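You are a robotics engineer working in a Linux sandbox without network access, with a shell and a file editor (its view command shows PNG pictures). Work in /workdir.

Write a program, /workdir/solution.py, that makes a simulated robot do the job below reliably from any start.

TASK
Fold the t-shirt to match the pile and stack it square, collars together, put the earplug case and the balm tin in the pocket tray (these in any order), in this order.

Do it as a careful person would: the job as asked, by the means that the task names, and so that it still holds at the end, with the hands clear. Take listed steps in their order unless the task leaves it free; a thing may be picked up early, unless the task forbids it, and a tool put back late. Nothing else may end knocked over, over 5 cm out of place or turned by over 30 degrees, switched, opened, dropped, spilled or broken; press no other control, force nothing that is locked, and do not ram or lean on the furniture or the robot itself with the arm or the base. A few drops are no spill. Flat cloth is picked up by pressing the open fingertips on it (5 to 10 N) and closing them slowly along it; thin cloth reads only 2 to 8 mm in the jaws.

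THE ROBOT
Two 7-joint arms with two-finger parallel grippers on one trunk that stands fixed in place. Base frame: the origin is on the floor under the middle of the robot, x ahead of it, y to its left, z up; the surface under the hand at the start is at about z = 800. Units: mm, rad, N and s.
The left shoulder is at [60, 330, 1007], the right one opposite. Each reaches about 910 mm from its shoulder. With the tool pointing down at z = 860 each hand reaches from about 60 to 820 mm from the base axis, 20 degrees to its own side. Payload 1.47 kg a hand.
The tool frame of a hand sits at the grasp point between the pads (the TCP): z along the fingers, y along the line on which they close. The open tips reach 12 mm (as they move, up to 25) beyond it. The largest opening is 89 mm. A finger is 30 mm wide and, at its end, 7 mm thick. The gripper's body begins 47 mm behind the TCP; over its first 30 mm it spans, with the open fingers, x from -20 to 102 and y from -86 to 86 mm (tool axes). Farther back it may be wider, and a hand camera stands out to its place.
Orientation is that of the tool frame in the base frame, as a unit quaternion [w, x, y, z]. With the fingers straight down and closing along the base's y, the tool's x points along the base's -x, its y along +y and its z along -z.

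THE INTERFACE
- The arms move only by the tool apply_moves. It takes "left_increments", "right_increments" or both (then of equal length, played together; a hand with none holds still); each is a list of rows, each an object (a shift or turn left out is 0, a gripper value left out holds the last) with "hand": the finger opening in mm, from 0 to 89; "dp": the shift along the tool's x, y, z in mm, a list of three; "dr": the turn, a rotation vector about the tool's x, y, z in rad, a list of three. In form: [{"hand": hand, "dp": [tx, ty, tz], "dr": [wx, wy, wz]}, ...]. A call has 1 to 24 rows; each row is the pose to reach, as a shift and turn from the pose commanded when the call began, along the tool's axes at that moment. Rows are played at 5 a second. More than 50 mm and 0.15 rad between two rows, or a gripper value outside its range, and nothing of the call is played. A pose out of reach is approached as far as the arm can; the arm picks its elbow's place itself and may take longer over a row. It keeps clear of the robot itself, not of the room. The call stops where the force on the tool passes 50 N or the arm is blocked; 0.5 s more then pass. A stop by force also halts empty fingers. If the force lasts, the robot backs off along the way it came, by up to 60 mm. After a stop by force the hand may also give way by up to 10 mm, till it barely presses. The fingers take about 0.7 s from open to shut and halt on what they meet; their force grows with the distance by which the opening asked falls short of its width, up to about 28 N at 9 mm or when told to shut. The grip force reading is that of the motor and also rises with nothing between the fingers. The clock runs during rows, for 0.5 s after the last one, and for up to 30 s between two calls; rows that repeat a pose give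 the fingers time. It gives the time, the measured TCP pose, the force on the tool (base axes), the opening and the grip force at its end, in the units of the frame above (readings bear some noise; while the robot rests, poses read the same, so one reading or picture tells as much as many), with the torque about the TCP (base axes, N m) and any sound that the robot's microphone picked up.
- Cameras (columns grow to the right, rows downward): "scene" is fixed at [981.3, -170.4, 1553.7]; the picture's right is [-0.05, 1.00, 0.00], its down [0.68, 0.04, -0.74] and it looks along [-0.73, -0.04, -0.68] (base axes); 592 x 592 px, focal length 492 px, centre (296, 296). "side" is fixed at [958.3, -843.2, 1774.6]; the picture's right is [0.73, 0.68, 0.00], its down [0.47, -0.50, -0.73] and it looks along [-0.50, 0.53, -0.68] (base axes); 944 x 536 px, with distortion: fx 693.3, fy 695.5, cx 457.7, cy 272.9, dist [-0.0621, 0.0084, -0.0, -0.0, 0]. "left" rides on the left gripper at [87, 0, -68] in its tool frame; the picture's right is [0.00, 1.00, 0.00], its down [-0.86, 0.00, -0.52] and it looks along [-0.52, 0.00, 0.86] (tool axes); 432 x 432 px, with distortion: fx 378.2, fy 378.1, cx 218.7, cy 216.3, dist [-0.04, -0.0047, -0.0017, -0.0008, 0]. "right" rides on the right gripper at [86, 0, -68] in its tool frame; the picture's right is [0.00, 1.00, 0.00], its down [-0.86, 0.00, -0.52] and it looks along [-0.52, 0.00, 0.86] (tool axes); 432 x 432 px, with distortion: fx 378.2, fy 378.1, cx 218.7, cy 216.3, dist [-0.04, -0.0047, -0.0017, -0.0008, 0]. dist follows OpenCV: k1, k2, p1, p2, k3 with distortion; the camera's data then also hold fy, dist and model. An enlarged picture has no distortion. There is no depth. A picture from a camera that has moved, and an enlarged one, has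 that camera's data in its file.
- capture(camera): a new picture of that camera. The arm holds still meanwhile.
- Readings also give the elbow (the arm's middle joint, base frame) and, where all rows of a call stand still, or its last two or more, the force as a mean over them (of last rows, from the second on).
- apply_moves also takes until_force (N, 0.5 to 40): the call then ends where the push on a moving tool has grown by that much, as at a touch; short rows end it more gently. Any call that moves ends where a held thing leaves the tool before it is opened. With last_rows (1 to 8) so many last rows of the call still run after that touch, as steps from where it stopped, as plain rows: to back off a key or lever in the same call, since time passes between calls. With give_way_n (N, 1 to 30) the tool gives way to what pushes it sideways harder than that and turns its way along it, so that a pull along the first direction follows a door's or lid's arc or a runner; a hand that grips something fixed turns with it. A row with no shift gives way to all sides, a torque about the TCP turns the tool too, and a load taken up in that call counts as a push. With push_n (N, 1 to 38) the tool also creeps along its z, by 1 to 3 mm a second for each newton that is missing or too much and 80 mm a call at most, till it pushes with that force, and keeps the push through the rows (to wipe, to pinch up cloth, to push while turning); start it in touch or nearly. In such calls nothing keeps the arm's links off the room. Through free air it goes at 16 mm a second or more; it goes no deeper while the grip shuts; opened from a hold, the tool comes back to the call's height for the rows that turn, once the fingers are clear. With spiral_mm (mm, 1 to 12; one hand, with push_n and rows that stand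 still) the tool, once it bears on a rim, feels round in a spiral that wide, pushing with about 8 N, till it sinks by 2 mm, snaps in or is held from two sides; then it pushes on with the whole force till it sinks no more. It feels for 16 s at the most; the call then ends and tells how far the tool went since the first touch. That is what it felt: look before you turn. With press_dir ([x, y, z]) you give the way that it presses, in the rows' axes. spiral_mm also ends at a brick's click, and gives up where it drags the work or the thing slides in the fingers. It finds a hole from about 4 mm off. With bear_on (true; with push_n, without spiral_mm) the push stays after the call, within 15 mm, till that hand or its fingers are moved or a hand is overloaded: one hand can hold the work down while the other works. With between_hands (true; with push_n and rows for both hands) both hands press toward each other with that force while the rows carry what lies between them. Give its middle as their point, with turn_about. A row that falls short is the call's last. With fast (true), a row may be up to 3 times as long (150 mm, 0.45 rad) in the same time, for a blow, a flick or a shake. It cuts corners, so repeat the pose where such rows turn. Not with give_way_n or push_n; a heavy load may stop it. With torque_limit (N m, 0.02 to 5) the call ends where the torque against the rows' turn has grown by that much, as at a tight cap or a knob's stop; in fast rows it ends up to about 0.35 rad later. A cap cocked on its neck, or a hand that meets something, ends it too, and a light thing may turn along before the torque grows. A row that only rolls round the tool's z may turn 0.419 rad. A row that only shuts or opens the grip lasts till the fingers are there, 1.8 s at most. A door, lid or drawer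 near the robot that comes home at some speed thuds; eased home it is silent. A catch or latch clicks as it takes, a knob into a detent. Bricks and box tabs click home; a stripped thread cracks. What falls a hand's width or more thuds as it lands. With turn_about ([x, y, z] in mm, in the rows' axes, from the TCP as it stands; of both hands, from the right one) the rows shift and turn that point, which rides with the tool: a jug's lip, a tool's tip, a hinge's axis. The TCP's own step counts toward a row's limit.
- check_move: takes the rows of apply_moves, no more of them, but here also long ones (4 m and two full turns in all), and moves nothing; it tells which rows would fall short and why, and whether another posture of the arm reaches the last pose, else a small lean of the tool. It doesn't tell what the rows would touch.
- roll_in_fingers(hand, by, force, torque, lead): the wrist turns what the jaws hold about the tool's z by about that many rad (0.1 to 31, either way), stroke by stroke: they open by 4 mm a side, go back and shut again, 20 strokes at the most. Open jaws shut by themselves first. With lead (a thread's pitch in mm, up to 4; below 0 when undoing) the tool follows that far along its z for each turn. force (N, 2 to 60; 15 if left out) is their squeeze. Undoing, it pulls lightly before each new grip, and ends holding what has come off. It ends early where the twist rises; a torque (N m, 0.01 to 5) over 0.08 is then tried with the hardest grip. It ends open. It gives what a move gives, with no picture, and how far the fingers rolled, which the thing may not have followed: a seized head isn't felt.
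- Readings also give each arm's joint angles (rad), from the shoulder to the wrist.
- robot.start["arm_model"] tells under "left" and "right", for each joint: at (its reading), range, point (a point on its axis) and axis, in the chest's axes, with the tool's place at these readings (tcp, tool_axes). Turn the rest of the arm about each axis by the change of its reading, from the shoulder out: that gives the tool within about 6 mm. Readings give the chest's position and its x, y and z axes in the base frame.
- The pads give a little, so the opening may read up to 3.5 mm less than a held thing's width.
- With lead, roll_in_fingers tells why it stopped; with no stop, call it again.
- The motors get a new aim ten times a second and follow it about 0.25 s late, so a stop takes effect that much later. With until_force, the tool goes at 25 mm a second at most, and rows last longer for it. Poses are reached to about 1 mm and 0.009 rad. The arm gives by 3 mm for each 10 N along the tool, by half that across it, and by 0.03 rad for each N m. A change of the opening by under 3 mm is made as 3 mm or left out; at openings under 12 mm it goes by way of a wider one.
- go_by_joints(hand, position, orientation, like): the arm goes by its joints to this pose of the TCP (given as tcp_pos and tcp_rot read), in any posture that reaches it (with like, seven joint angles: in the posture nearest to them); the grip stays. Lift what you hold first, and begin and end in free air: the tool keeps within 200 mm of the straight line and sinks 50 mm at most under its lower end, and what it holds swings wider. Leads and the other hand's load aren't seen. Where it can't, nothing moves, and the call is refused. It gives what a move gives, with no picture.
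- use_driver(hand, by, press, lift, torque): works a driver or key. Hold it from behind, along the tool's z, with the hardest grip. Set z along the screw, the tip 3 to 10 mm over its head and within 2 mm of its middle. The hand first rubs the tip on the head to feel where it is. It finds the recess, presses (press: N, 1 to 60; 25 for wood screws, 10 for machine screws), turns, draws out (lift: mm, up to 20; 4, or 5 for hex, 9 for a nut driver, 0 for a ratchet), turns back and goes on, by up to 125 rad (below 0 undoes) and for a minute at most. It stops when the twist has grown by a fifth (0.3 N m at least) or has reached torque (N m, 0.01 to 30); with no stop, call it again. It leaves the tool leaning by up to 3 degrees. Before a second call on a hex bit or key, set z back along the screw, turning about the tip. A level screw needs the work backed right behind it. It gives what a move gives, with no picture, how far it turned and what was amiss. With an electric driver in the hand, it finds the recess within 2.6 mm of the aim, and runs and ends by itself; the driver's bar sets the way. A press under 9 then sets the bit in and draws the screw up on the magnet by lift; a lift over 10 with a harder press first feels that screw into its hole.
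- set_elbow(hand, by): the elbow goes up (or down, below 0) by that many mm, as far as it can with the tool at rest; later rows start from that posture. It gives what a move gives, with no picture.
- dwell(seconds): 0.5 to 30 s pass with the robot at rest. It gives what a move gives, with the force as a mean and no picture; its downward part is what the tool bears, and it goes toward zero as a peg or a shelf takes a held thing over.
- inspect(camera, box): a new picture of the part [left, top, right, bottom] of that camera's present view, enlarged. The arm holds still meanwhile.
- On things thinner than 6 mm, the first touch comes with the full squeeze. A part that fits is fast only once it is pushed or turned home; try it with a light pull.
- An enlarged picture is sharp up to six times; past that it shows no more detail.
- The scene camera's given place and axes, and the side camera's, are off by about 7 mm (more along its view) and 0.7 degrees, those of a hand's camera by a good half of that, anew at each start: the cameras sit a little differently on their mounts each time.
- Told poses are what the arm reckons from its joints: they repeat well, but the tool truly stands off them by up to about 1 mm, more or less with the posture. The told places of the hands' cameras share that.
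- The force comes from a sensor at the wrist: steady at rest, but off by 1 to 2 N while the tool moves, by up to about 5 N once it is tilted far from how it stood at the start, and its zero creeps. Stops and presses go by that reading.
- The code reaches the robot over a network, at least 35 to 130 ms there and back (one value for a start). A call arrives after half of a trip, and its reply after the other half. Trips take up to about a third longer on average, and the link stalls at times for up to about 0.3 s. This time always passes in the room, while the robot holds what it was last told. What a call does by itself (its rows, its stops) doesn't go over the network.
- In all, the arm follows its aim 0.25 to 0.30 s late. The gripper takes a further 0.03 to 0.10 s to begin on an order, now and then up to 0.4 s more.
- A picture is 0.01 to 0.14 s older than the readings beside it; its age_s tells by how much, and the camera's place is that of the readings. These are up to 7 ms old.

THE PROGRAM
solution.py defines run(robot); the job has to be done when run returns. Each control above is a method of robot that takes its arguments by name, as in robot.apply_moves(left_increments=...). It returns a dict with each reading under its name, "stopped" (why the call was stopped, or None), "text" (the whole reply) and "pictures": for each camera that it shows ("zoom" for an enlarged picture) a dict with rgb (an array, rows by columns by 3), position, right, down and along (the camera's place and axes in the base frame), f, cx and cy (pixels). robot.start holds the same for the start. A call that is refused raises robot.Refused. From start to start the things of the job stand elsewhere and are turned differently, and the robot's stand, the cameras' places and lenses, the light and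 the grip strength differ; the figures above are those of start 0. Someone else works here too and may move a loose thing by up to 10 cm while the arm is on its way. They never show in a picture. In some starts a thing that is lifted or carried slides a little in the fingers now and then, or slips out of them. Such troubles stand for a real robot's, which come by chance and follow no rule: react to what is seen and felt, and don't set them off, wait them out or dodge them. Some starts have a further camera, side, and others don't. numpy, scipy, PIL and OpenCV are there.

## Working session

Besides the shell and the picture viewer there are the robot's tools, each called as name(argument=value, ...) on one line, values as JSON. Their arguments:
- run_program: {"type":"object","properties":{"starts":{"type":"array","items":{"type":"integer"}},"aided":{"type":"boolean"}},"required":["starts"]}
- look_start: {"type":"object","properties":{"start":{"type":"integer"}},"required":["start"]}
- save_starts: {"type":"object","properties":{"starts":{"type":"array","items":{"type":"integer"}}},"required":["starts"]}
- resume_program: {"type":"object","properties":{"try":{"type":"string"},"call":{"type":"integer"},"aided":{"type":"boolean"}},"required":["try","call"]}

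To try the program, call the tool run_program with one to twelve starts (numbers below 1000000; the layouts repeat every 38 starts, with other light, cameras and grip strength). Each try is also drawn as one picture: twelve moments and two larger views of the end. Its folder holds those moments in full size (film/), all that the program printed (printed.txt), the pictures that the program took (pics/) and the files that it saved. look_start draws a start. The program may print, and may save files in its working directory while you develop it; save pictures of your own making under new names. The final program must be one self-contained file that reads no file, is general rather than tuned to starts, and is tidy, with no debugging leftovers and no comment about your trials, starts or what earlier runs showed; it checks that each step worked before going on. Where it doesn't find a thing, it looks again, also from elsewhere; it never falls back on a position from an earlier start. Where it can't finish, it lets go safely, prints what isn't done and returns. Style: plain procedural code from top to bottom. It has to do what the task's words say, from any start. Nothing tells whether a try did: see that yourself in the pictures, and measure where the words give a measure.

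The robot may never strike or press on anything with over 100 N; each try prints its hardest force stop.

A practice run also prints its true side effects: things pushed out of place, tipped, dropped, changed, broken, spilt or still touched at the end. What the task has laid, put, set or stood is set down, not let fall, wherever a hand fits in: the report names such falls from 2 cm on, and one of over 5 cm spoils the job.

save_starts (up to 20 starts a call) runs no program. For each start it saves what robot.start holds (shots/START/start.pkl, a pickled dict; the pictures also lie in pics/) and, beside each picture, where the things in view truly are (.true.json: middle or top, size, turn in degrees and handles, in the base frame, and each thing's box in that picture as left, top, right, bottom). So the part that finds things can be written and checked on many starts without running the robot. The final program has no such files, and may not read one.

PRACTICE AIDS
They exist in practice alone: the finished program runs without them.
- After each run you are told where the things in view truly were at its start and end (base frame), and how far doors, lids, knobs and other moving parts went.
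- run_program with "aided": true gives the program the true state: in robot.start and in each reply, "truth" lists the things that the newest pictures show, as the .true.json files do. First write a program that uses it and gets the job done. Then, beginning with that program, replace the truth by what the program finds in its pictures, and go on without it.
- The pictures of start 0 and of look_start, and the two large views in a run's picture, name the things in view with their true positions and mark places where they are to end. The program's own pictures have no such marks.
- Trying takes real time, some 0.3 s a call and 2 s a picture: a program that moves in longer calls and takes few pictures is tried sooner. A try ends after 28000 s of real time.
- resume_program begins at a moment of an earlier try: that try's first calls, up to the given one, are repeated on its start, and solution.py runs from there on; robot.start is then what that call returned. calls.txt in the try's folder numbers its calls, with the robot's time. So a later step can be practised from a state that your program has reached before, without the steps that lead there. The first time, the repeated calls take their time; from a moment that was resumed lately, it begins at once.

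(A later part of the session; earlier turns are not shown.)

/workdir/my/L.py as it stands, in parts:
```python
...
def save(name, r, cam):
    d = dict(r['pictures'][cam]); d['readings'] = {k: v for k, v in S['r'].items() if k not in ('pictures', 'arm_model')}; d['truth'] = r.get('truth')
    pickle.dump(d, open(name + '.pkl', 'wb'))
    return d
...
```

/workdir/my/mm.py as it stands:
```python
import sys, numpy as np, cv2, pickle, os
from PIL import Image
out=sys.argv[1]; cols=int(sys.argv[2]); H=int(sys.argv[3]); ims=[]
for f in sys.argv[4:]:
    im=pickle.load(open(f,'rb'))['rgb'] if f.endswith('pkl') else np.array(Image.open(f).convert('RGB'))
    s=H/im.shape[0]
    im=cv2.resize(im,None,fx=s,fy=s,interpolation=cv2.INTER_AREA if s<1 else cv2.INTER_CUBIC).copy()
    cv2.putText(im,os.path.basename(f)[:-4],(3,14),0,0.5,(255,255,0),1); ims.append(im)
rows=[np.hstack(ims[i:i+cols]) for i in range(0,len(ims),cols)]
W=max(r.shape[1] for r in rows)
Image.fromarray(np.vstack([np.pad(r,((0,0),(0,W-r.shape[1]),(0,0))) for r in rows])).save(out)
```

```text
[real 737 sim 47.1] w 325 stop None | l p[ 428.9   35.8 1450.7] F[ 0.  -1.1 -0.3] gap 2.3 g 28 | r p[ 431.  -585.6 1446.5] F[ 0.   1.6 -0.9] gap 6.2 g 10
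    right hand out of reach, approached as far as the arm can: row 1 (row 1: the arm is stretched; short by 29.0 mm and 0.0 rad)
[real 738 sim 47.1] truth {'centre': [436.0, -293.0, 1303.0], 'own_corners': [[451.0, -514.0, 990.0], [432.0, -297.0, 1087.0], [431.0, 33.0, 1430.0], [446.0, -567.0, 1431.0]], 'neck': [415.0, -278.0, 1284.0], 'lies_open': 0.15, 'top_z': 1482.0}
[real 811 sim 53.6] lay stop None | l p[776.7  26.1 846.3] F[ 0.6 -0.8 -0.9] gap 2.3 g 28 | r p[ 777.7 -603.1  850.3] F[ 0.2  0.8 -1.1] gap 6.2 g 9
[real 829 sim 57.0] open stop None | l p[ 501.3  200.3 1098.7] F[-0.3  0.2  0.4] gap 88.9 g 0 | r p[ 550.6 -440.4 1149.8] F[-0.3 -0.3  0. ] gap 88.9 g 0
[real 832 sim 59.8] view stop None | l p[ 501.9  200.2 1099.4] F[0.  0.2 0. ] gap 88.9 g 0 | r p[ 487.7 -291.4 1369.5] F[-0.3  0.4 -0.3] gap 88.9 g 0
[real 833 sim 59.8] truth {'centre': [639.0, -307.0, 806.0], 'own_corners': [[332.0, -565.0, 802.0], [319.0, -84.0, 802.0], [793.0, 36.0, 802.0], [783.0, -617.0, 812.0]], 'neck': [628.0, -293.0, 807.0], 'lies_open': 0.69, 'top_z': 832.0}
Sat Dec 26 02:44:33 2026

start 31: the program ran to its end; ended at 57 s after 32 calls; force stops 1, the hardest at 50 N; side effects: drill driver was pushed out of place; picture: runs/008_start31/film.png
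truly, at the start (base frame, mm): blue crew t-shirt middle [408.0, -471.0, 845.0], its own corners (two of the hem, then the upper outer ends) [[300.0, -470.0, 808.0], [420.0, -465.0, 801.0], [299.0, -527.0, 801.0], [341.0, -406.0, 801.0]], the middle of its top edge [532.0, -514.0, 803.0], 12% lying open; earplug case middle [449.0, 123.0, 810.0], turned -107.0 degrees; pocket tray top [284.0, 60.0, 804.0], turned -95.0 degrees; balm tin middle [439.0, -4.0, 810.0], turned -84.0 degrees; pocket tray middle [284.0, 60.0, 812.0], turned -95.0 degrees; drill driver chuck middle [687.0, -40.0, 1007.0], turned to -0.0 degrees (shut 0.0, open 360.0)
truly, at the end (base frame, mm): blue crew t-shirt middle [719.0, -383.0, 816.0], its own corners (two of the hem, then the upper outer ends) [[754.0, -566.0, 819.0], [610.0, -614.0, 802.0], [775.0, -578.0, 827.0], [764.0, 11.0, 813.0]], the middle of its top edge [680.0, -328.0, 823.0], 31% lying open; earplug case middle [449.0, 123.0, 810.0], turned -107.0 degrees; pocket tray top [284.0, 60.0, 804.0], turned -95.0 degrees; balm tin middle [439.0, -4.0, 810.0], turned -84.0 degrees; pocket tray middle [284.0, 60.0, 812.0], turned -95.0 degrees
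truly, parts that move: drill driver chuck turns from 0 (shut) to 360 (open) degrees: -0 at the start, -0 to 46.7 on the way, 46.7 at the end; drill driver battery release button slides from 0 (shut) to 4 (open) mm: -0 at the start, -0 to 3.5 on the way, 3.5 at the end; drill driver trigger slides from 0 (shut) to 8 (open) mm: -0 at the start, -0 to -0 on the way, -0 at the end; drill driver direction switch slides from 0 (shut) to 8 (open) mm: 0 at the start, 0 to 0 on the way, -0 at the end; fluted dowel slides from 0 (shut) to 25 (open) mm: 0 at the start, 0 to 0 on the way, 0 at the end; arbor press ram slides from 0 (shut) to 40 (open) mm: -0 at the start, -0 to -0 on the way, -0 at the end; arbor press lever turns from 0 (shut) to 100 (open) degrees: -0 at the start, -0 to -0 on the way, -0 at the end
  0. ] gap 4.8 g 5 | r p[ 426.6 -238.1  940.3] F[ 0.1 -0.3  0.8] gap 6.8 g 16
[real 627 sim 32.1] open stop None | l p[ 367.8  -60.1 1120.8] F[-0.3 -0.5  0. ] gap 4.8 g 5 | r p[ 406.  -469.1 1198.7] F[0.1 0.  0.3] gap 88.8 g 0
[real 629 sim 32.1] truth {'centre': [421.0, -241.0, 888.0], 'own_corners': [[381.0, -393.0, 802.0], [509.0, -415.0, 801.0], [412.0, -389.0, 801.0], [370.0, -61.0, 1093.0]], 'neck': [368.0, -157.0, 820.0], 'lies_open': 0.15, 'top_z': 1141.0}
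[real 675 sim 35.9] down stop None | l p[ 367.8  -59.9 1120.6] F[-0.3 -0.5 -0.1] gap 4.8 g 5 | r p[ 413.4 -374.3  826.3] F[ 1.7  0.6 10.6] gap 62.0 g 4
[real 714 sim 37.7] shut stop None | l p[ 367.7  -59.9 1120.7] F[-0.8 -0.4  0.1] gap 4.8 g 5 | r p[ 413.6 -375.6  831.5] F[ 0.5  1.4 13.7] gap 8.0 g 27
[real 770 sim 41.6] raise stop None | l p[ 429.3  -59.8 1450.4] F[-0.9 -1.1  0.1] gap 4.8 g 4 | r p[ 432.7 -521.  1444.4] F[ 0.1 -0.5 -0.8] gap 7.2 g 24
[real 781 sim 42.5] w 260 stop None | l p[ 428.6  -29.8 1450.7] F[-0.7 -1.3  0.1] gap 4.8 g 5 | r p[ 430.5 -550.  1449.3] F[-0.2  0.2 -0.9] gap 7.2 g 25
[real 791 sim 43.4] w 280 stop None | l p[ 428.9   -9.1 1451.3] F[-0.5 -1.9  0.1] gap 4.8 g 4 | r p[ 430.  -568.2 1450. ] F[-0.3  1.5 -0.8] gap 7.2 g 24
[real 804 sim 44.3] w 295 stop None | l p[ 428.4    4.8 1450.4] F[-0.9 -3.1  0.1] gap 4.8 g 5 | r p[ 430.8 -581.7 1449.3] F[ 0.1  3.  -0.4] gap 7.2 g 24
[real 806 sim 44.3] truth {'centre': [448.0, -387.0, 1382.0], 'own_corners': [[443.0, -556.0, 1414.0], [499.0, -596.0, 1231.0], [447.0, -568.0, 1424.0], [433.0, 1.0, 1424.0]], 'neck': [404.0, -341.0, 1355.0], 'lies_open': 0.13, 'top_z': 1488.0}
[real 894 sim 51.2] lay stop stopped in row 2 (left hand): the force on the tool passed its limit at 50 N (the readings are from after the stop); the commanded pose is now the measured one | l p[758.3   5.6 830.4] F[ 1.7 -2.6  4.6] gap 4.4 g 5 | r p[ 762.2 -568.5  854.9] F[ 0.6  2.  -0.3] gap 6.8 g 23
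[real 918 sim 54.5] open stop None | l p[ 500.4  199.5 1100.6] F[-0.5  0.   0. ] gap 88.8 g 0 | r p[ 548.6 -442.5 1149.6] F[ 0.3  0.3 -0.1] gap 88.8 g 0
[real 920 sim 56.7] view stop None | l p[ 500.1  199.3 1101.3] F[-0.4  0.   0.2] gap 88.8 g 0 | r p[ 485.1 -291.4 1370.1] F[0.1 0.  0. ] gap 88.8 g 0
[real 921 sim 56.7] truth {'centre': [719.0, -383.0, 816.0], 'own_corners': [[754.0, -566.0, 819.0], [610.0, -614.0, 802.0], [775.0, -578.0, 827.0], [764.0, 11.0, 813.0]], 'neck': [680.0, -328.0, 823.0], 'lies_open': 0.31, 'top_z': 857.0}
Sat Dec 26 02:44:36 2026

start 0: the program ran to its end; ended at 25 s after 13 calls; force stops 0; side effects: none; picture: runs/008_start0/film.png
truly, at the start (base frame, mm): blue crew t-shirt middle [480.0, -499.0, 845.0], its own corners (two of the hem, then the upper outer ends) [[373.0, -510.0, 808.0], [492.0, -492.0, 801.0], [379.0, -567.0, 801.0], [406.0, -442.0, 801.0]], the middle of its top edge [609.0, -528.0, 803.0], 11% lying open; earplug case middle [461.0, 128.0, 810.0], turned -61.0 degrees; pocket tray top [355.0, 95.0, 804.0], turned -97.0 degrees; balm tin middle [456.0, 17.0, 810.0], turned -90.0 degrees; pocket tray middle [355.0, 95.0, 812.0], turned -97.0 degrees; drill driver chuck middle [737.0, -40.0, 1007.0], turned to -0.0 degrees (shut 0.0, open 360.0)
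truly, at the end (base frame, mm): blue crew t-shirt middle [551.0, -284.0, 822.0], its own corners (two of the hem, then the upper outer ends) [[458.0, -339.0, 815.0], [496.0, -371.0, 802.0], [438.0, -276.0, 801.0], [352.0, -301.0, 801.0]], the middle of its top edge [455.0, -215.0, 802.0], 22% lying open; earplug case middle [461.0, 128.0, 810.0], turned -61.0 degrees; pocket tray top [355.0, 95.0, 804.0], turned -97.0 degrees; balm tin middle [456.0, 17.0, 810.0], turned -90.0 degrees; pocket tray middle [355.0, 95.0, 812.0], turned -97.0 degrees
truly, parts that move: drill driver chuck turns from 0 (shut) to 360 (open) degrees: -0 at the start, -0 to -0 on the way, -0 at the end; drill driver battery release button slides from 0 (shut) to 4 (open) mm: -0 at the start, -0 to -0 on the way, -0 at the end; drill driver trigger slides from 0 (shut) to 8 (open) mm: -0 at the start, -0 to -0 on the way, -0 at the end; drill driver direction switch slides from 0 (shut) to 8 (open) mm: 0 at the start, 0 to 0 on the way, 0 at the end
layout 0 /workdir/runs/008_start0 Sat Dec 26 02:29:17 2026
c0
[real 1 sim 0.0] truth {'centre': [480.0, -499.0, 845.0], 'own_corners': [[373.0, -510.0, 808.0], [492.0, -492.0, 801.0], [379.0, -567.0, 801.0], [406.0, -442.0, 801.0]], 'neck': [609.0, -528.0, 803.0], 'lies_open': 0.11, 'top_z': 943.0}
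[real 5 sim 2.5] goj left err 0.000 [-0.64, -0.12, -0.14, 2.35, 1.31, 2.14, -2.25] [-0.579, -0.12, -0.197, 2.349, 1.306, 2.129, -2.246] None
[real 10 sim 5.6] goj right err 0.000 [-0.18, -0.22, -0.21, 1.93, 0.02, 1.26, -0.39] [-0.169, -0.22, -0.218, 1.93, 0.017, 1.265, -0.391] None
[real 15 sim 8.7] above stop None | l p[ 400.   330.2 1149.8] F[-0.5  0.5 -1.3] gap 88.8 g 0 | r p[ 480.1 -498.2  999.7] F[-0.1  0.   0. ] gap 60.0 g 0
[real 70 sim 11.1] shut stop None | l p[ 400.   330.2 1149.8] F[-0.4  0.5 -1.4] gap 88.8 g 0 | r p[ 479.9 -498.   893.6] F[-0.2  0.1  0.6] gap 7.6 g 16
[real 169 sim 13.9] lift stop None | l p[ 400.1  330.  1149.8] F[-0.1  0.8 -1.5] gap 88.8 g 0 | r p[ 428.2 -340.3 1299.4] F[-0.2  0.1 -1.6] gap 7.6 g 15
[real 173 sim 13.9] truth {'centre': [421.0, -322.0, 1081.0], 'own_corners': [[400.0, -372.0, 996.0], [449.0, -399.0, 967.0], [479.0, -301.0, 879.0], [355.0, -334.0, 904.0]], 'neck': [456.0, -234.0, 950.0], 'lies_open': 0.09, 'top_z': 1304.0}
[real 206 sim 15.8] turn stop None | l p[ 400.   330.2 1149.7] F[-0.2  0.6 -1.3] gap 88.8 g 0 | r p[ 255.7 -289.6 1239.2] F[ 0.   0.4 -1.6] gap 7.6 g 16
[real 208 sim 15.8] truth {'centre': [250.0, -277.0, 1020.0], 'own_corners': [[235.0, -322.0, 935.0], [290.0, -357.0, 907.0], [304.0, -265.0, 817.0], [186.0, -293.0, 842.0]], 'neck': [275.0, -193.0, 887.0], 'lies_open': 0.09, 'top_z': 1243.0}
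[real 351 sim 20.1] lay stop None | l p[ 400.   330.2 1149.8] F[-0.1  0.4 -1.3] gap 88.8 g 0 | r p[ 727.2 -289.5  861.8] F[-0.5  0.1  0.3] gap 7.6 g 16
[real 405 sim 21.7] open stop None | l p[ 400.2  330.1 1149.7] F[-0.1  0.4 -1.4] gap 88.8 g 0 | r p[ 726.6 -289.4  980.5] F[ 0.3  0.3 -0.8] gap 88.8 g 0
[real 416 sim 24.7] view stop None | l p[ 399.9  330.2 1149.8] F[-0.3  0.5 -1.2] gap 88.8 g 0 | r p[ 486.1 -289.6 1371. ] F[-0.4  0.7  0.4] gap 88.8 g 0
[real 418 sim 24.7] truth {'centre': [551.0, -284.0, 822.0], 'own_corners': [[458.0, -339.0, 815.0], [496.0, -371.0, 802.0], [438.0, -276.0, 801.0], [352.0, -301.0, 801.0]], 'neck': [455.0, -215.0, 802.0], 'lies_open': 0.22, 'top_z': 867.0}

start 21: the program ran to its end; ended at 26 s after 13 calls; force stops 0; side effects: none; picture: runs/008_start21/film.png
truly, at the start (base frame, mm): blue crew t-shirt middle [403.0, -479.0, 845.0], its own corners (two of the hem, then the upper outer ends) [[295.0, -484.0, 808.0], [414.0, -473.0, 801.0], [297.0, -539.0, 802.0], [332.0, -417.0, 801.0]], the middle of its top edge [529.0, -516.0, 803.0], 11% lying open; earplug case middle [479.0, 99.0, 810.0], turned -91.0 degrees; pocket tray top [349.0, 88.0, 804.0], turned -90.0 degrees; balm tin middle [468.0, 16.0, 810.0], turned -125.0 degrees; drill driver chuck middle [737.0, -40.0, 1007.0], turned to -0.0 degrees (shut 0.0, open 360.0); pocket tray middle [349.0, 88.0, 812.0], turned -90.0 degrees; drill driver trigger middle [832.0, -40.0, 959.0], slid to -0.0 (shut 0.0, open 8.0); folded crew t-shirt middle [500.0, -707.0, 829.0], turned -88.0 degrees; drill driver middle [845.0, -40.0, 944.0], turned 90.0 degrees; folded crew t-shirt middle [506.0, -713.0, 809.0], turned -91.0 degrees; drill driver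 battery release button middle [806.0, -40.0, 838.0], slid to -0.0 (shut 0.0, open 4.0)
truly, at the end (base frame, mm): blue crew t-shirt middle [554.0, -282.0, 823.0], its own corners (two of the hem, then the upper outer ends) [[542.0, -328.0, 801.0], [547.0, -263.0, 802.0], [351.0, -197.0, 805.0], [438.0, -398.0, 801.0]], the middle of its top edge [405.0, -208.0, 818.0], 23% lying open; earplug case middle [479.0, 99.0, 810.0], turned -91.0 degrees; pocket tray top [349.0, 88.0, 804.0], turned -90.0 degrees; balm tin middle [468.0, 16.0, 810.0], turned -125.0 degrees; pocket tray middle [349.0, 88.0, 812.0], turned -90.0 degrees
truly, parts that move: drill driver chuck turns from 0 (shut) to 360 (open) degrees: -0 at the start, -0 to -0 on the way, -0 at the end; drill driver trigger slides from 0 (shut) to 8 (open) mm: -0 at the start, -0 to -0 on the way, -0 at the end; drill driver battery release button slides from 0 (shut) to 4 (open) mm: -0 at the start, -0 to -0 on the way, -0 at the end
layout 21 /workdir/runs/008_start21 Sat Dec 26 02:30:34 2026
c90
[real 2 sim 0.0] truth {'centre': [403.0, -479.0, 845.0], 'own_corners': [[295.0, -484.0, 808.0], [414.0, -473.0, 801.0], [297.0, -539.0, 802.0], [332.0, -417.0, 801.0]], 'neck': [529.0, -516.0, 803.0], 'lies_open': 0.11, 'top_z': 943.0}
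[real 6 sim 2.4] goj left err 0.000 [-0.64, -0.12, -0.14, 2.35, 1.31, 2.14, -2.25] [-0.595, -0.117, -0.178, 2.346, 1.307, 2.133, -2.25] None
[real 12 sim 6.5] goj right err 0.000 [-0.18, -0.22, -0.21, 1.93, 0.02, 1.26, -0.39] [-0.185, -0.222, -0.204, 1.934, 0.017, 1.264, -0.387] None
[real 17 sim 9.5] above stop None | l p[ 400.3  330.  1149.5] F[-0.4 -3.3  2.8] gap 88.7 g 0 | r p[ 403.7 -479.5  999.3] F[0.  0.  0.2] gap 59.8 g 0
[real 98 sim 11.9] shut stop None | l p[ 400.2  330.  1149.5] F[-0.5 -3.1  2.9] gap 88.7 g 0 | r p[ 403.8 -478.   893.8] F[-0.2 -0.1  1. ] gap 7.5 g 16
[real 176 sim 14.8] lift stop None | l p[ 400.2  329.9 1149.6] F[-0.5 -3.4  2.8] gap 88.7 g 0 | r p[ 428.8 -341.3 1300.3] F[ 0.1 -0.3 -1.7] gap 7.1 g 16
[real 180 sim 14.8] truth {'centre': [428.0, -323.0, 1083.0], 'own_corners': [[392.0, -367.0, 998.0], [460.0, -402.0, 964.0], [491.0, -304.0, 882.0], [361.0, -315.0, 906.0]], 'neck': [473.0, -266.0, 952.0], 'lies_open': 0.09, 'top_z': 1302.0}
[real 264 sim 17.8] turn stop None | l p[ 400.3  330.  1149.5] F[-0.7 -3.   2.7] gap 88.7 g 0 | r p[ 256.3 -291.8 1239.8] F[ 0.5 -0.2 -0.7] gap 6.8 g 14
[real 267 sim 17.8] truth {'centre': [239.0, -290.0, 1021.0], 'own_corners': [[289.0, -324.0, 936.0], [315.0, -242.0, 905.0], [218.0, -227.0, 821.0], [239.0, -350.0, 844.0]], 'neck': [178.0, -250.0, 890.0], 'lies_open': 0.09, 'top_z': 1242.0}
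[real 400 sim 22.1] lay stop None | l p[ 400.2  330.1 1149.5] F[-0.4 -2.9  2.7] gap 88.7 g 0 | r p[ 726.9 -288.9  862.2] F[-0.4  0.2  0.4] gap 6.8 g 15
[real 434 sim 23.6] open stop None | l p[ 400.4  330.  1149.5] F[-0.4 -3.   2.5] gap 88.7 g 0 | r p[ 726.4 -289.5  980.8] F[ 0.3 -0.3 -0.9] gap 88.7 g 0
[real 439 sim 26.4] view stop None | l p[ 400.4  330.  1149.5] F[-0.4 -3.3  2.7] gap 88.7 g 0 | r p[ 486.3 -291.5 1371.3] F[0.2 0.3 0.3] gap 88.7 g 0
[real 441 sim 26.4] truth {'centre': [554.0, -282.0, 823.0], 'own_corners': [[542.0, -328.0, 801.0], [547.0, -263.0, 802.0], [351.0, -197.0, 805.0], [438.0, -398.0, 801.0]], 'neck': [405.0, -208.0, 818.0], 'lies_open': 0.23, 'top_z': 878.0}

start 14: the program ran to its end; ended at 30 s after 13 calls; force stops 0; side effects: none; picture: runs/008_start14/film.png
truly, at the start (base frame, mm): blue crew t-shirt middle [455.0, -460.0, 845.0], its own corners (two of the hem, then the upper outer ends) [[349.0, -474.0, 808.0], [466.0, -454.0, 801.0], [356.0, -524.0, 801.0], [380.0, -405.0, 801.0]], the middle of its top edge [584.0, -488.0, 803.0], 11% lying open; earplug case middle [497.0, 187.0, 810.0], turned -98.0 degrees; pocket tray top [370.0, 154.0, 804.0], turned -96.0 degrees; balm tin middle [493.0, 63.0, 810.0], turned -105.0 degrees; pocket tray middle [370.0, 154.0, 812.0], turned -96.0 degrees; drill driver chuck middle [737.0, 10.0, 1007.0], turned to -0.0 degrees (shut 0.0, open 360.0)
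truly, at the end (base frame, mm): blue crew t-shirt middle [558.0, -262.0, 824.0], its own corners (two of the hem, then the upper outer ends) [[488.0, -224.0, 808.0], [440.0, -143.0, 802.0], [354.0, -297.0, 804.0], [431.0, -258.0, 801.0]], the middle of its top edge [441.0, -361.0, 802.0], 20% lying open; earplug case middle [497.0, 187.0, 810.0], turned -98.0 degrees; pocket tray top [370.0, 154.0, 804.0], turned -96.0 degrees; balm tin middle [493.0, 63.0, 810.0], turned -105.0 degrees; pocket tray middle [370.0, 154.0, 812.0], turned -96.0 degrees
truly, parts that move: drill driver chuck turns from 0 (shut) to 360 (open) degrees: -0 at the start, -0 to -0 on the way, -0 at the end; drill driver battery release button slides from 0 (shut) to 4 (open) mm: -0 at the start, -0 to -0 on the way, -0 at the end; drill driver trigger slides from 0 (shut) to 8 (open) mm: -0 at the start, -0 to -0 on the way, -0 at the end; drill driver direction switch slides from 0 (shut) to 8 (open) mm: 0 at the start, 0 to 0 on the way, 0 at the end
layout 14 /workdir/runs/008_start14 Sat Dec 26 02:30:38 2026
c180
[real 2 sim 0.0] truth {'centre': [455.0, -460.0, 845.0], 'own_corners': [[349.0, -474.0, 808.0], [466.0, -454.0, 801.0], [356.0, -524.0, 801.0], [380.0, -405.0, 801.0]], 'neck': [584.0, -488.0, 803.0], 'lies_open': 0.11, 'top_z': 943.0}
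[real 6 sim 2.5] goj left err 0.000 [-0.64, -0.12, -0.14, 2.35, 1.31, 2.14, -2.25] [-0.593, -0.117, -0.182, 2.349, 1.309, 2.133, -2.248] None
[real 10 sim 5.6] goj right err 0.000 [-0.18, -0.22, -0.21, 1.93, 0.02, 1.26, -0.39] [-0.178, -0.215, -0.213, 1.925, 0.023, 1.271, -0.393] None
[real 16 sim 8.6] above stop None | l p[ 400.1  330.  1150. ] F[-0.1 -0.5 -0.9] gap 88.9 g 0 | r p[ 454.6 -459.4  999.4] F[ 0.6  0.3 -0.3] gap 60.0 g 0
[real 92 sim 11.0] shut stop None | l p[ 399.9  329.9 1150.1] F[ 0.1 -0.5 -0.9] gap 88.9 g 0 | r p[ 454.9 -459.4  892.6] F[0.3 0.3 1.1] gap 8.0 g 16
[real 170 sim 13.8] lift stop None | l p[ 400.   329.7 1150. ] F[ 0.2 -0.7 -1. ] gap 88.9 g 0 | r p[ 428.4 -289.1 1298.6] F[ 0.7  0.1 -1.4] gap 7.6 g 15
[real 174 sim 13.8] truth {'centre': [424.0, -268.0, 1081.0], 'own_corners': [[392.0, -304.0, 990.0], [442.0, -358.0, 965.0], [475.0, -260.0, 882.0], [347.0, -267.0, 901.0]], 'neck': [485.0, -188.0, 954.0], 'lies_open': 0.1, 'top_z': 1302.0}
[real 326 sim 19.0] turn stop None | l p[ 399.9  330.  1150.1] F[-0.1 -0.4 -0.9] gap 88.9 g 0 | r p[ 254.6 -239.1 1237.6] F[ 0.3  0.2 -1.5] gap 7.2 g 14
[real 331 sim 19.0] truth {'centre': [254.0, -250.0, 1018.0], 'own_corners': [[279.0, -209.0, 928.0], [204.0, -161.0, 905.0], [201.0, -248.0, 821.0], [312.0, -230.0, 838.0]], 'neck': [218.0, -331.0, 887.0], 'lies_open': 0.09, 'top_z': 1241.0}
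[real 457 sim 23.3] lay stop None | l p[ 399.9  329.9 1150.1] F[ 0.1 -0.6 -0.9] gap 88.9 g 0 | r p[ 726.1 -239.3  860.6] F[-0.4  0.6 -0.1] gap 7.2 g 14
[real 489 sim 24.9] open stop None | l p[ 400.   329.9 1150. ] F[ 0.1 -0.7 -0.8] gap 88.9 g 0 | r p[ 725.4 -238.9  979.4] F[ 0.7  0.  -0.6] gap 88.5 g 0
[real 498 sim 29.4] view stop None | l p[ 399.9  329.9 1150.1] F[ 0.1 -0.5 -0.8] gap 88.9 g 0 | r p[ 485.7 -237.6 1367.9] F[0.1 0.4 0. ] gap 88.5 g 0
[real 499 sim 29.4] truth {'centre': [558.0, -262.0, 824.0], 'own_corners': [[488.0, -224.0, 808.0], [440.0, -143.0, 802.0], [354.0, -297.0, 804.0], [431.0, -258.0, 801.0]], 'neck': [441.0, -361.0, 802.0], 'lies_open': 0.2, 'top_z': 870.0}

start 17: the program ran to its end; ended at 29 s after 13 calls; force stops 0; side effects: none; picture: runs/008_start17/film.png
truly, at the start (base frame, mm): blue crew t-shirt middle [415.0, -543.0, 845.0], its own corners (two of the hem, then the upper outer ends) [[307.0, -547.0, 808.0], [426.0, -537.0, 801.0], [309.0, -604.0, 801.0], [345.0, -481.0, 801.0]], the middle of its top edge [541.0, -580.0, 803.0], 12% lying open; earplug case middle [501.0, 52.0, 810.0], turned -63.0 degrees; pocket tray top [359.0, 31.0, 804.0], turned -103.0 degrees; balm tin middle [497.0, -49.0, 810.0], turned -97.0 degrees; pocket tray middle [359.0, 31.0, 812.0], turned -103.0 degrees; drill driver chuck middle [737.0, -90.0, 1007.0], turned to -0.0 degrees (shut 0.0, open 360.0); drill driver trigger middle [832.0, -90.0, 959.0], slid to -0.0 (shut 0.0, open 8.0); drill driver middle [845.0, -90.0, 944.0], turned 90.0 degrees; drill driver direction switch middle [862.0, -94.0, 974.0], slid to 0.0 (shut 0.0, open 8.0); drill driver battery release button middle [806.0, -90.0, 838.0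], slid to -0.0 (shut 0.0, open 4.0)
truly, at the end (base frame, mm): blue crew t-shirt middle [518.0, -296.0, 821.0], its own corners (two of the hem, then the upper outer ends) [[432.0, -334.0, 802.0], [388.0, -356.0, 801.0], [904.0, -338.0, 809.0], [448.0, -268.0, 809.0]], the middle of its top edge [605.0, -327.0, 802.0], 24% lying open; earplug case middle [501.0, 52.0, 810.0], turned -63.0 degrees; pocket tray top [359.0, 31.0, 804.0], turned -103.0 degrees; balm tin middle [497.0, -49.0, 810.0], turned -97.0 degrees
truly, parts that move: drill driver chuck turns from 0 (shut) to 360 (open) degrees: -0 at the start, -0 to -0 on the way, -0 at the end; drill driver trigger slides from 0 (shut) to 8 (open) mm: -0 at the start, -0 to -0 on the way, -0 at the end; drill driver direction switch slides from 0 (shut) to 8 (open) mm: 0 at the start, 0 to 0 on the way, 0 at the end; drill driver battery release button slides from 0 (shut) to 4 (open) mm: -0 at the start, -0 to -0 on the way, -0 at the end
layout 17 /workdir/runs/008_start17 Sat Dec 26 02:29:18 2026
d
[real 2 sim 0.0] truth {'centre': [415.0, -543.0, 845.0], 'own_corners': [[307.0, -547.0, 808.0], [426.0, -537.0, 801.0], [309.0, -604.0, 801.0], [345.0, -481.0, 801.0]], 'neck': [541.0, -580.0, 803.0], 'lies_open': 0.12, 'top_z': 943.0}
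[real 6 sim 2.5] goj left err 0.000 [-0.64, -0.12, -0.14, 2.35, 1.31, 2.14, -2.25] [-0.529, -0.115, -0.244, 2.349, 1.307, 2.129, -2.25] None
[real 12 sim 6.7] goj right err 0.000 [-0.18, -0.22, -0.21, 1.93, 0.02, 1.26, -0.39] [-0.218, -0.218, -0.178, 1.932, 0.031, 1.264, -0.398] None
[real 35 sim 10.3] down stop None | l p[ 400.2  330.4 1150.1] F[-1.9 -0.5  0.4] gap 88.8 g 0 | r p[ 321.9 -601.   827.5] F[2.7 0.3 9.7] gap 61.2 g 3
[real 79 sim 12.2] shut stop None | l p[ 400.2  330.5 1150.1] F[-1.9 -0.4  0.3] gap 88.8 g 0 | r p[ 322.7 -601.3  832.3] F[ 2.4 -0.4 12. ] gap 4.4 g 6
[real 218 sim 16.9] lift stop None | l p[ 400.3  330.2 1150.1] F[-2.1 -0.3  0.3] gap 88.8 g 0 | r p[ 456.6 -328.  1533.4] F[-0.1  0.6 -1.1] gap 3.6 g 4
[real 222 sim 16.9] truth {'centre': [496.0, -313.0, 1126.0], 'own_corners': [[433.0, -350.0, 802.0], [475.0, -364.0, 1007.0], [483.0, -329.0, 1526.0], [567.0, -355.0, 851.0]], 'neck': [484.0, -346.0, 1172.0], 'lies_open': 0.08, 'top_z': 1548.0}
[real 460 sim 24.7] lay stop None | l p[ 400.2  330.1 1150.2] F[-2.1 -0.3  0.3] gap 88.8 g 0 | r p[ 858.1 -339.6  862.2] F[-1.2  0.9  0. ] gap 3.6 g 4
[real 496 sim 26.1] open stop None | l p[ 400.2  330.  1150.2] F[-2.  -0.4  0.3] gap 88.8 g 0 | r p[ 857.9 -340.   941.5] F[ 0.   0.7 -0.1] gap 88.8 g 0
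[real 501 sim 29.2] view stop None | l p[ 400.4  330.  1150.1] F[-1.6 -0.4  0.3] gap 88.8 g 0 | r p[ 537.5 -340.  1370.2] F[ 0.7  0.7 -0.2] gap 88.8 g 0
[real 503 sim 29.2] truth {'centre': [518.0, -296.0, 821.0], 'own_corners': [[432.0, -334.0, 802.0], [388.0, -356.0, 801.0], [904.0, -338.0, 809.0], [448.0, -268.0, 809.0]], 'neck': [605.0, -327.0, 802.0], 'lies_open': 0.24, 'top_z': 859.0}

start 8: the program ran to its end; ended at 57 s after 33 calls; force stops 0; side effects: none; picture: runs/008_start8/film.png
truly, at the start (base frame, mm): blue crew t-shirt middle [562.0, -656.0, 845.0], its own corners (two of the hem, then the upper outer ends) [[456.0, -671.0, 808.0], [573.0, -649.0, 801.0], [463.0, -728.0, 801.0], [486.0, -601.0, 801.0]], the middle of its top edge [692.0, -681.0, 803.0], 12% lying open; earplug case middle [593.0, -25.0, 810.0], turned -117.0 degrees; pocket tray top [479.0, -67.0, 804.0], turned -96.0 degrees; balm tin middle [596.0, -161.0, 810.0], turned -68.0 degrees; pocket tray middle [479.0, -67.0, 812.0], turned -96.0 degrees
truly, at the end (base frame, mm): blue crew t-shirt middle [485.0, -155.0, 790.0], its own corners (two of the hem, then the upper outer ends) [[297.0, -139.0, 495.0], [374.0, -114.0, 722.0], [634.0, -119.0, 869.0], [412.0, -130.0, 801.0]], the middle of its top edge [701.0, -123.0, 808.0], 20% lying open; earplug case middle [593.0, -25.0, 810.0], turned -117.0 degrees; pocket tray top [492.0, -70.0, 804.0], turned -96.0 degrees; balm tin middle [596.0, -161.0, 810.0], turned -68.0 degrees; pocket tray middle [492.0, -70.0, 812.0], turned -96.0 degrees
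truly, parts that move: drill driver chuck turns from 0 (shut) to 360 (open) degrees: -0 at the start, -0 to -0 on the way, -0 at the end; drill driver battery release button slides from 0 (shut) to 4 (open) mm: -0 at the start, -0 to -0 on the way, -0 at the end; drill driver direction switch slides from 0 (shut) to 8 (open) mm: 0 at the start, 0 to 0 on the way, 0 at the end; arbor press ram slides from 0 (shut) to 40 (open) mm: -0 at the start, -0 to -0 on the way, -0 at the end; fluted dowel slides from 0 (shut) to 25 (open) mm: 0 at the start, 0 to 0 on the way, 0 at the end; arbor press lever turns from 0 (shut) to 100 (open) degrees: -0 at the start, -0 to -0 on the way, -0 at the end
  0.3 -0.3] gap 0.0 g 19
    stopped in row 15 (right hand): the held thing left the tool; the commanded pose is now the measured one
[real 787 sim 38.4] w 260 stop None | l p[ 430.2 -179.4 1449.7] F[-0.4  1.2 -0.7] gap 2.8 g 23 | r p[ 429.8 -699.6 1450.9] F[0.  0.3 0.4] gap 0.0 g 19
[real 798 sim 39.4] w 280 stop None | l p[ 430.2 -159.5 1450.4] F[-0.5  1.  -0.7] gap 2.8 g 23 | r p[ 430.2 -719.8 1450. ] F[ 0.1  0.  -0.2] gap 0.0 g 18
[real 807 sim 40.4] w 295 stop None | l p[ 430.  -144.5 1449.8] F[-0.4  1.1 -0.6] gap 2.8 g 23 | r p[ 429.9 -722.8 1450.5] F[-0.1  0.1  0.6] gap 0.0 g 18
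    right hand out of reach, approached as far as the arm can: row 1 (row 1: the arm is stretched; short by 12.0 mm and 0.0 rad)
[real 816 sim 41.4] w 310 stop None | l p[ 430.8 -129.5 1449.9] F[-0.4  1.1 -0.4] gap 2.8 g 23 | r p[ 429.7 -723.8 1449.7] F[ 0.4  0.5 -0.2] gap 0.0 g 18
    right hand out of reach, approached as far as the arm can: row 1 (row 1: the arm is stretched; short by 26.0 mm and 0.0 rad)
[real 833 sim 43.2] w 325 stop None | l p[ 430.1 -115.2 1450.1] F[-0.4  1.1 -0.7] gap 2.8 g 23 | r p[ 429.7 -725.5 1449.5] F[0.4 0.3 0.7] gap 0.0 g 19
    right hand out of reach, approached as far as the arm can: row 1 (row 1: the arm is stretched; short by 40.0 mm and 0.0 rad)
[real 836 sim 43.2] truth {'centre': [421.0, -153.0, 1165.0], 'own_corners': [[411.0, -258.0, 802.0], [420.0, -110.0, 970.0], [434.0, -130.0, 1430.0], [476.0, -110.0, 1033.0]], 'neck': [423.0, -126.0, 1416.0], 'lies_open': 0.06, 'top_z': 1479.0}
[real 915 sim 50.3] lay stop stopped in row 3 (left hand): the arm was blocked (forearm on something outside); the commanded pose is now the measured one | l p[ 746.1 -125.9  964.7] F[ 0.3 -0.8  0.5] gap 2.8 g 23 | r p[ 746.9 -752.9  954.1] F[ 1.   0.8 -1.9] gap 0.0 g 19
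    left hand out of reach, approached as far as the arm can: row 3 (row 3: the arm is stretched; short by 4.0 mm and 0.017 rad)
[real 941 sim 54.6] open stop None | l p[ 501.9  199.7 1100.9] F[-0.5  0.7  0.5] gap 88.8 g 0 | r p[ 547.9 -590.7 1151.6] F[-0.2  0.6 -0.1] gap 88.8 g 0
[real 942 sim 56.4] view stop None | l p[ 501.9  199.6 1101.1] F[-0.5  0.5  0.5] gap 88.8 g 0 | r p[ 557.5 -440.  1371.8] F[0.3 0.  0.4] gap 88.8 g 0
[real 944 sim 56.4] truth {'centre': [485.0, -155.0, 790.0], 'own_corners': [[297.0, -139.0, 495.0], [374.0, -114.0, 722.0], [634.0, -119.0, 869.0], [412.0, -130.0, 801.0]], 'neck': [701.0, -123.0, 808.0], 'lies_open': 0.2, 'top_z': 876.0}
Sat Dec 26 02:45:03 2026

start 4: the program ran to its end; ended at 23 s after 17 calls; force stops 0; side effects: crew tee is still touched; picture: runs/008_start4/film.png
truly, at the start (base frame, mm): blue crew t-shirt middle [438.0, -509.0, 845.0], its own corners (two of the hem, then the upper outer ends) [[331.0, -518.0, 808.0], [450.0, -503.0, 801.0], [335.0, -573.0, 802.0], [366.0, -450.0, 801.0]], the middle of its top edge [566.0, -542.0, 803.0], 11% lying open; earplug case middle [560.0, 136.0, 810.0], turned -92.0 degrees; pocket tray top [423.0, 128.0, 804.0], turned -79.0 degrees; balm tin middle [545.0, 31.0, 810.0], turned -116.0 degrees; pocket tray middle [423.0, 128.0, 812.0], turned -79.0 degrees; drill driver chuck middle [787.0, -40.0, 1007.0], turned to -0.0 degrees (shut 0.0, open 360.0)
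truly, at the end (base frame, mm): blue crew t-shirt middle [438.0, -349.0, 1084.0], its own corners (two of the hem, then the upper outer ends) [[451.0, -300.0, 995.0], [363.0, -275.0, 964.0], [387.0, -382.0, 894.0], [488.0, -303.0, 904.0]], the middle of its top edge [463.0, -431.0, 952.0], 9% lying open; earplug case middle [560.0, 136.0, 810.0], turned -92.0 degrees; pocket tray top [423.0, 128.0, 804.0], turned -79.0 degrees; balm tin middle [545.0, 31.0, 810.0], turned -116.0 degrees; pocket tray middle [423.0, 128.0, 812.0], turned -79.0 degrees
truly, parts that move: drill driver chuck turns from 0 (shut) to 360 (open) degrees: -0 at the start, -0 to -0 on the way, -0 at the end
top None | l p[ 400.3  330.1 1149.8] F[-0.6  0.  -1.6] gap 88.8 g 0 | r p[ 438.4 -508.5  894. ] F[0.6 0.1 0.3] gap 7.6 g 20
[real 171 sim 14.2] lift stop None | l p[ 400.2  330.2 1149.8] F[-0.4 -0.1 -1.6] gap 88.8 g 0 | r p[ 428.8 -338.9 1299.8] F[ 0.1 -0.1 -1.7] gap 7.6 g 20
[real 175 sim 14.2] truth {'centre': [426.0, -320.0, 1087.0], 'own_corners': [[406.0, -362.0, 996.0], [471.0, -417.0, 965.0], [487.0, -287.0, 902.0], [374.0, -347.0, 904.0]], 'neck': [437.0, -222.0, 958.0], 'lies_open': 0.09, 'top_z': 1302.0}
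[real 205 sim 16.0] turn stop None | l p[ 400.3  330.1 1149.8] F[-0.4 -0.3 -1.5] gap 88.8 g 0 | r p[ 429.1 -338.2 1299.4] F[-0.2  0.4 -1.8] gap 7.2 g 20
[real 208 sim 16.0] truth {'centre': [416.0, -330.0, 1086.0], 'own_corners': [[427.0, -377.0, 996.0], [516.0, -369.0, 965.0], [444.0, -276.0, 898.0], [394.0, -390.0, 904.0]], 'neck': [364.0, -253.0, 954.0], 'lies_open': 0.09, 'top_z': 1302.0}
[real 237 sim 17.7] turn stop None | l p[ 400.1  330.1 1149.9] F[-0.7 -0.3 -1.6] gap 88.8 g 0 | r p[ 429.4 -339.3 1299.7] F[ 0.5 -0.2 -1.1] gap 7.2 g 19
[real 243 sim 17.7] truth {'centre': [415.0, -342.0, 1085.0], 'own_corners': [[452.0, -379.0, 997.0], [516.0, -310.0, 965.0], [409.0, -282.0, 896.0], [431.0, -408.0, 905.0]], 'neck': [330.0, -318.0, 953.0], 'lies_open': 0.09, 'top_z': 1302.0}
[real 288 sim 19.5] turn stop None | l p[ 400.1  330.1 1149.9] F[-0.6 -0.3 -1.5] gap 88.8 g 0 | r p[ 429.1 -339.2 1299.5] F[ 0.   0.  -1.3] gap 7.2 g 20
[real 291 sim 19.5] truth {'centre': [421.0, -351.0, 1084.0], 'own_corners': [[471.0, -354.0, 996.0], [476.0, -262.0, 964.0], [377.0, -311.0, 895.0], [476.0, -391.0, 905.0]], 'neck': [347.0, -394.0, 953.0], 'lies_open': 0.09, 'top_z': 1302.0}
[real 344 sim 21.2] turn stop None | l p[ 400.   330.1 1149.9] F[-0.9 -0.3 -1.3] gap 88.8 g 0 | r p[ 429.8 -338.5 1299.1] F[-0.1 -0.1 -1.5] gap 7.2 g 20
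[real 349 sim 21.2] truth {'centre': [431.0, -352.0, 1084.0], 'own_corners': [[471.0, -322.0, 996.0], [416.0, -248.0, 964.0], [371.0, -348.0, 894.0], [499.0, -346.0, 905.0]], 'neck': [403.0, -433.0, 952.0], 'lies_open': 0.09, 'top_z': 1301.0}
[real 399 sim 23.0] turn stop None | l p[ 400.1  330.1 1149.9] F[-0.5 -0.2 -1.3] gap 88.8 g 0 | r p[ 429.2 -339.1 1299.5] F[-0.1  0.  -1.8] gap 6.8 g 18
[real 405 sim 23.0] truth {'centre': [438.0, -349.0, 1084.0], 'own_corners': [[451.0, -300.0, 995.0], [363.0, -276.0, 964.0], [387.0, -382.0, 894.0], [488.0, -303.0, 904.0]], 'neck': [464.0, -430.0, 952.0], 'lies_open': 0.09, 'top_z': 1301.0}
```

```bash
cd /workdir; ls runs/008_start12/*.pkl | xargs -n1 basename | tr '\n' ' '; R=runs/008_start12; python3 my/mm.py my/v.png 3 450 $R/p005* $R/p007* $R/p008* $R/p010* $R/p011* $(ls runs/008_start0/*right.pkl runs/008_start21/*right.pkl runs/008_start14/*right.pkl runs/008_start17/*right.pkl)
```

```text
p001_scene.pkl p002_left.pkl p003_left.pkl p004_left.pkl p005_right.pkl p006_scene.pkl p007_scene.pkl p008_side.pkl p009_scene.pkl p010_right.pkl p011_scene.pkl 
```

View /workdir/my/v.png

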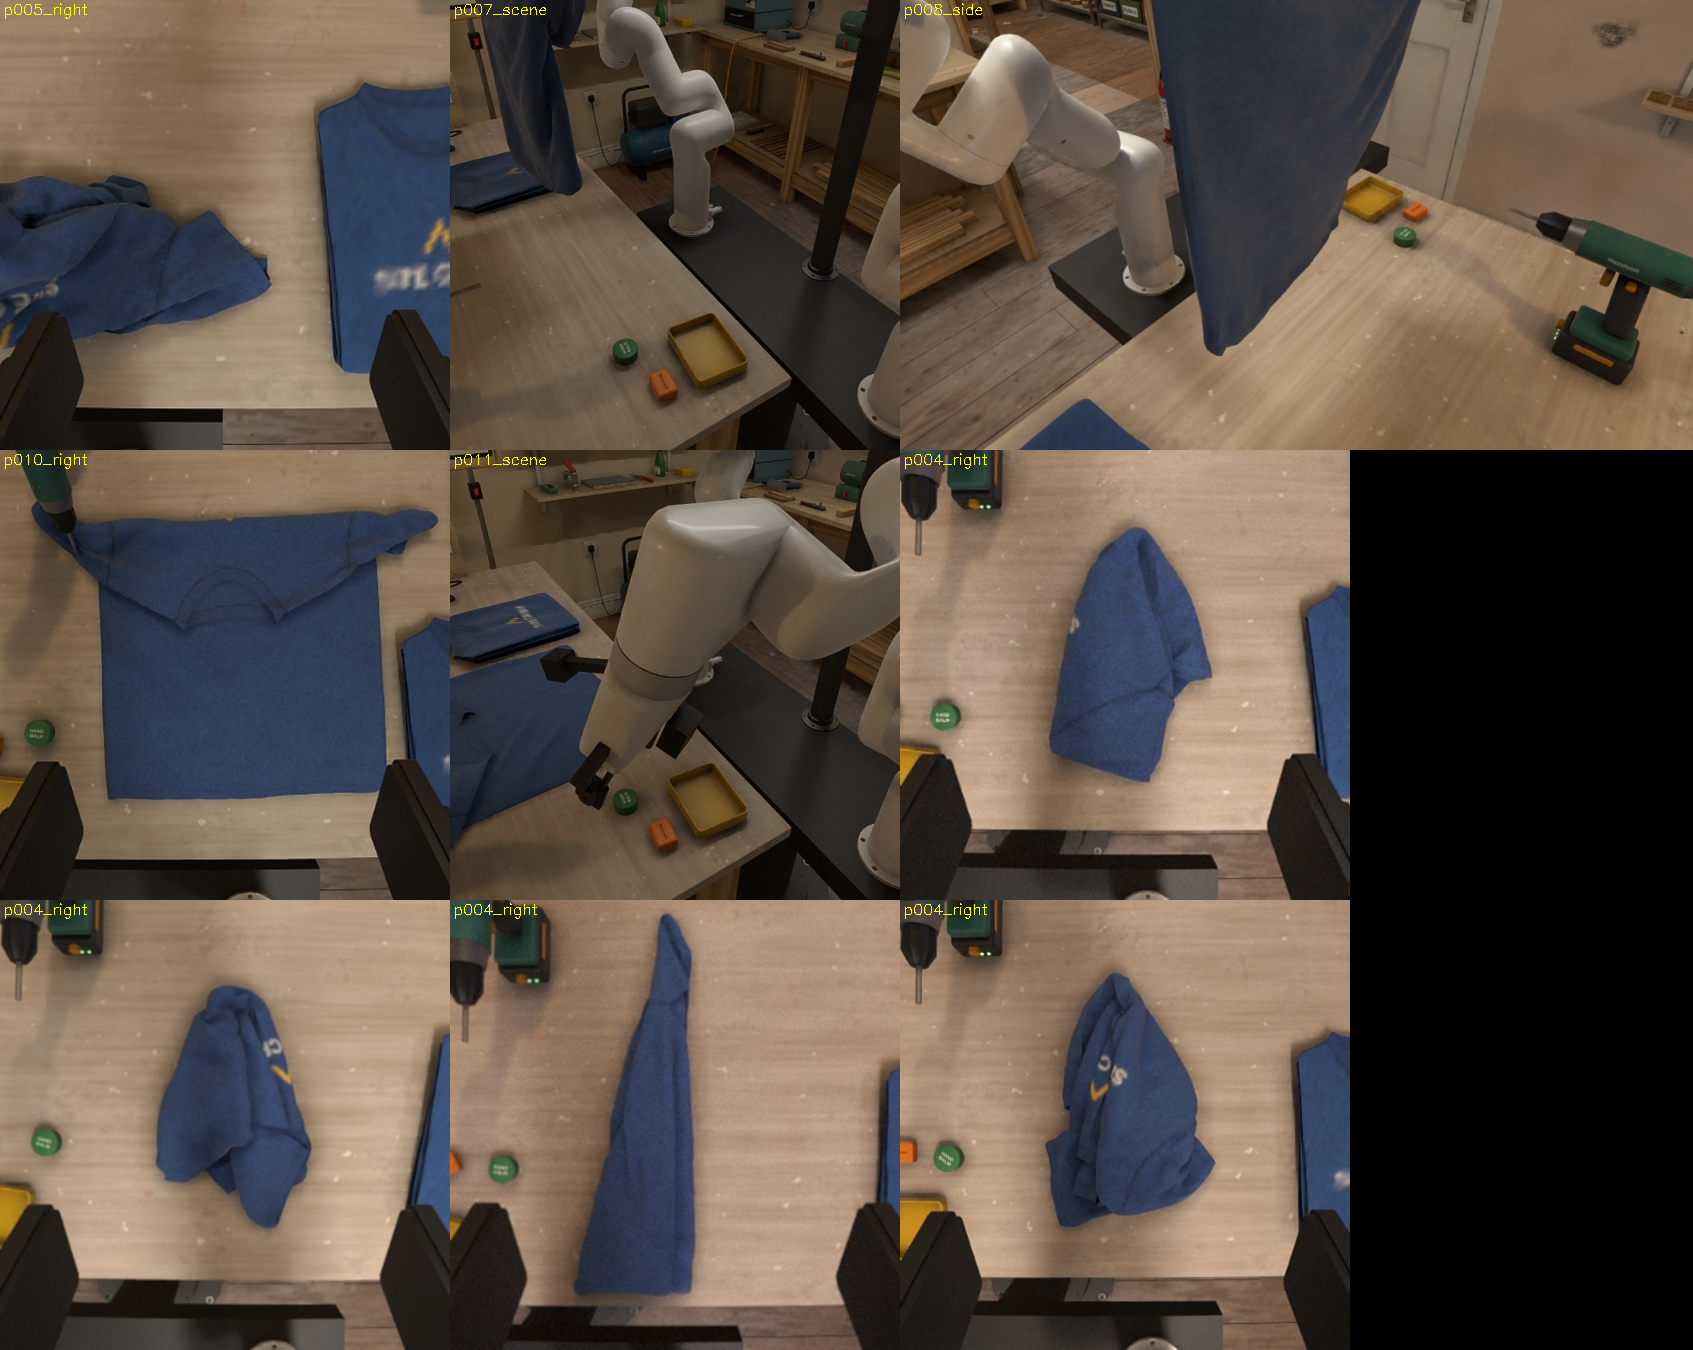

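```bash
cd /workdir && cat > my/vis.py <<'EOF'
def project(cam, P):
    d = np.asarray(P, float) - cam['position']
    z = d @ cam['along']; x = d @ cam['right'] / z; y = d @ cam['down'] / z
    if 'dist' in cam:
        k1, k2, p1, p2, k3 = cam['dist']; r = np.minimum(x * x + y * y, 3); s = 1 + r * (k1 + r * (k2 + r * k3))
        x, y = x * s + 2 * p1 * x * y + p2 * (r + 2 * x * x), y * s + p1 * (r + 2 * y * y) + 2 * p2 * x * y
    return np.stack([cam['f'] * x + cam['cx'] - 0.5, cam.get('fy', cam['f']) * y + cam['cy'] - 0.5], -1)
def ortho(cam, xr, yr, z=803, res=1.5):
    X, Y = np.meshgrid(np.arange(xr[1], xr[0], -res), np.arange(yr[1], yr[0], -res), indexing='ij')
    uv = project(cam, np.stack([X, Y, np.full_like(X, z)], -1)).astype(np.float32)
    return cv2.remap(cam['rgb'], uv[..., 0], uv[..., 1], cv2.INTER_CUBIC)
EOF
cat > my/om.py <<'EOF'
import sys; sys.path.insert(0,'/workdir/my')
import numpy as np, cv2, pickle, os
from PIL import Image
exec(open('/workdir/my/vis.py').read())
out=sys.argv[1]; cols=int(sys.argv[2]); res=float(sys.argv[3]); x0,x1,y0,y1,z=map(float,sys.argv[4].split(',')); ims=[]
for f in sys.argv[5:]:
    cam=pickle.load(open(f,'rb')); im=ortho(cam,(x0,x1),(y0,y1),z,res)
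    im=np.clip(255*(im/255.)**0.75,0,255).astype(np.uint8)
    for x in range(int(np.ceil(x0/100))*100,int(x1),100):
        cv2.putText(im,str(x),(0,int((x1-x)/res)+4),0,0.35,(255,255,0),1)
        for y in range(int(np.ceil(y0/100))*100,int(y1),100): cv2.circle(im,(int((y1-y)/res),int((x1-x)/res)),1,(255,0,0),-1)
    for y in range(int(np.ceil(y0/100))*100,int(y1),100): cv2.putText(im,str(y),(int((y1-y)/res)-14,im.shape[0]-3),0,0.35,(255,255,0),1)
    cv2.putText(im,f.split('/')[-2].split('_')[-1]+' '+os.path.basename(f)[:-4],(30,12),0,0.45,(255,255,255),1); ims.append(im)
while len(ims)%cols: ims.append(ims[0]*0)
Image.fromarray(np.vstack([np.hstack(ims[i:i+cols]) for i in range(0,len(ims),cols)])).save(out)
EOF
python3 my/om.py my/v.png 1 1.0 250,850,-680,80,805 runs/008_start12/p010_right.pkl; cat runs/008_start12/calls.txt | tail -14 | tr '\n' ';'
cat > solution.py <<'EOF'
import time, os
def run(robot):
    print(os.getcwd(), time.ctime(), 'arm_model' in robot.start); robot.dwell(seconds=15); print(time.ctime())
    raise SystemExit('probe only')
EOF
```

```text
20 43.2 s apply_moves;21 44.1 s apply_moves;22 45.3 s apply_moves;23 46.1 s apply_moves;24 47.1 s apply_moves;25 47.1 s capture;26 47.2 s capture;27 52.7 s apply_moves;28 53.6 s apply_moves;29 53.7 s capture;30 57.0 s apply_moves;31 59.8 s apply_moves;32 59.8 s capture;33 59.9 s capture;
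```

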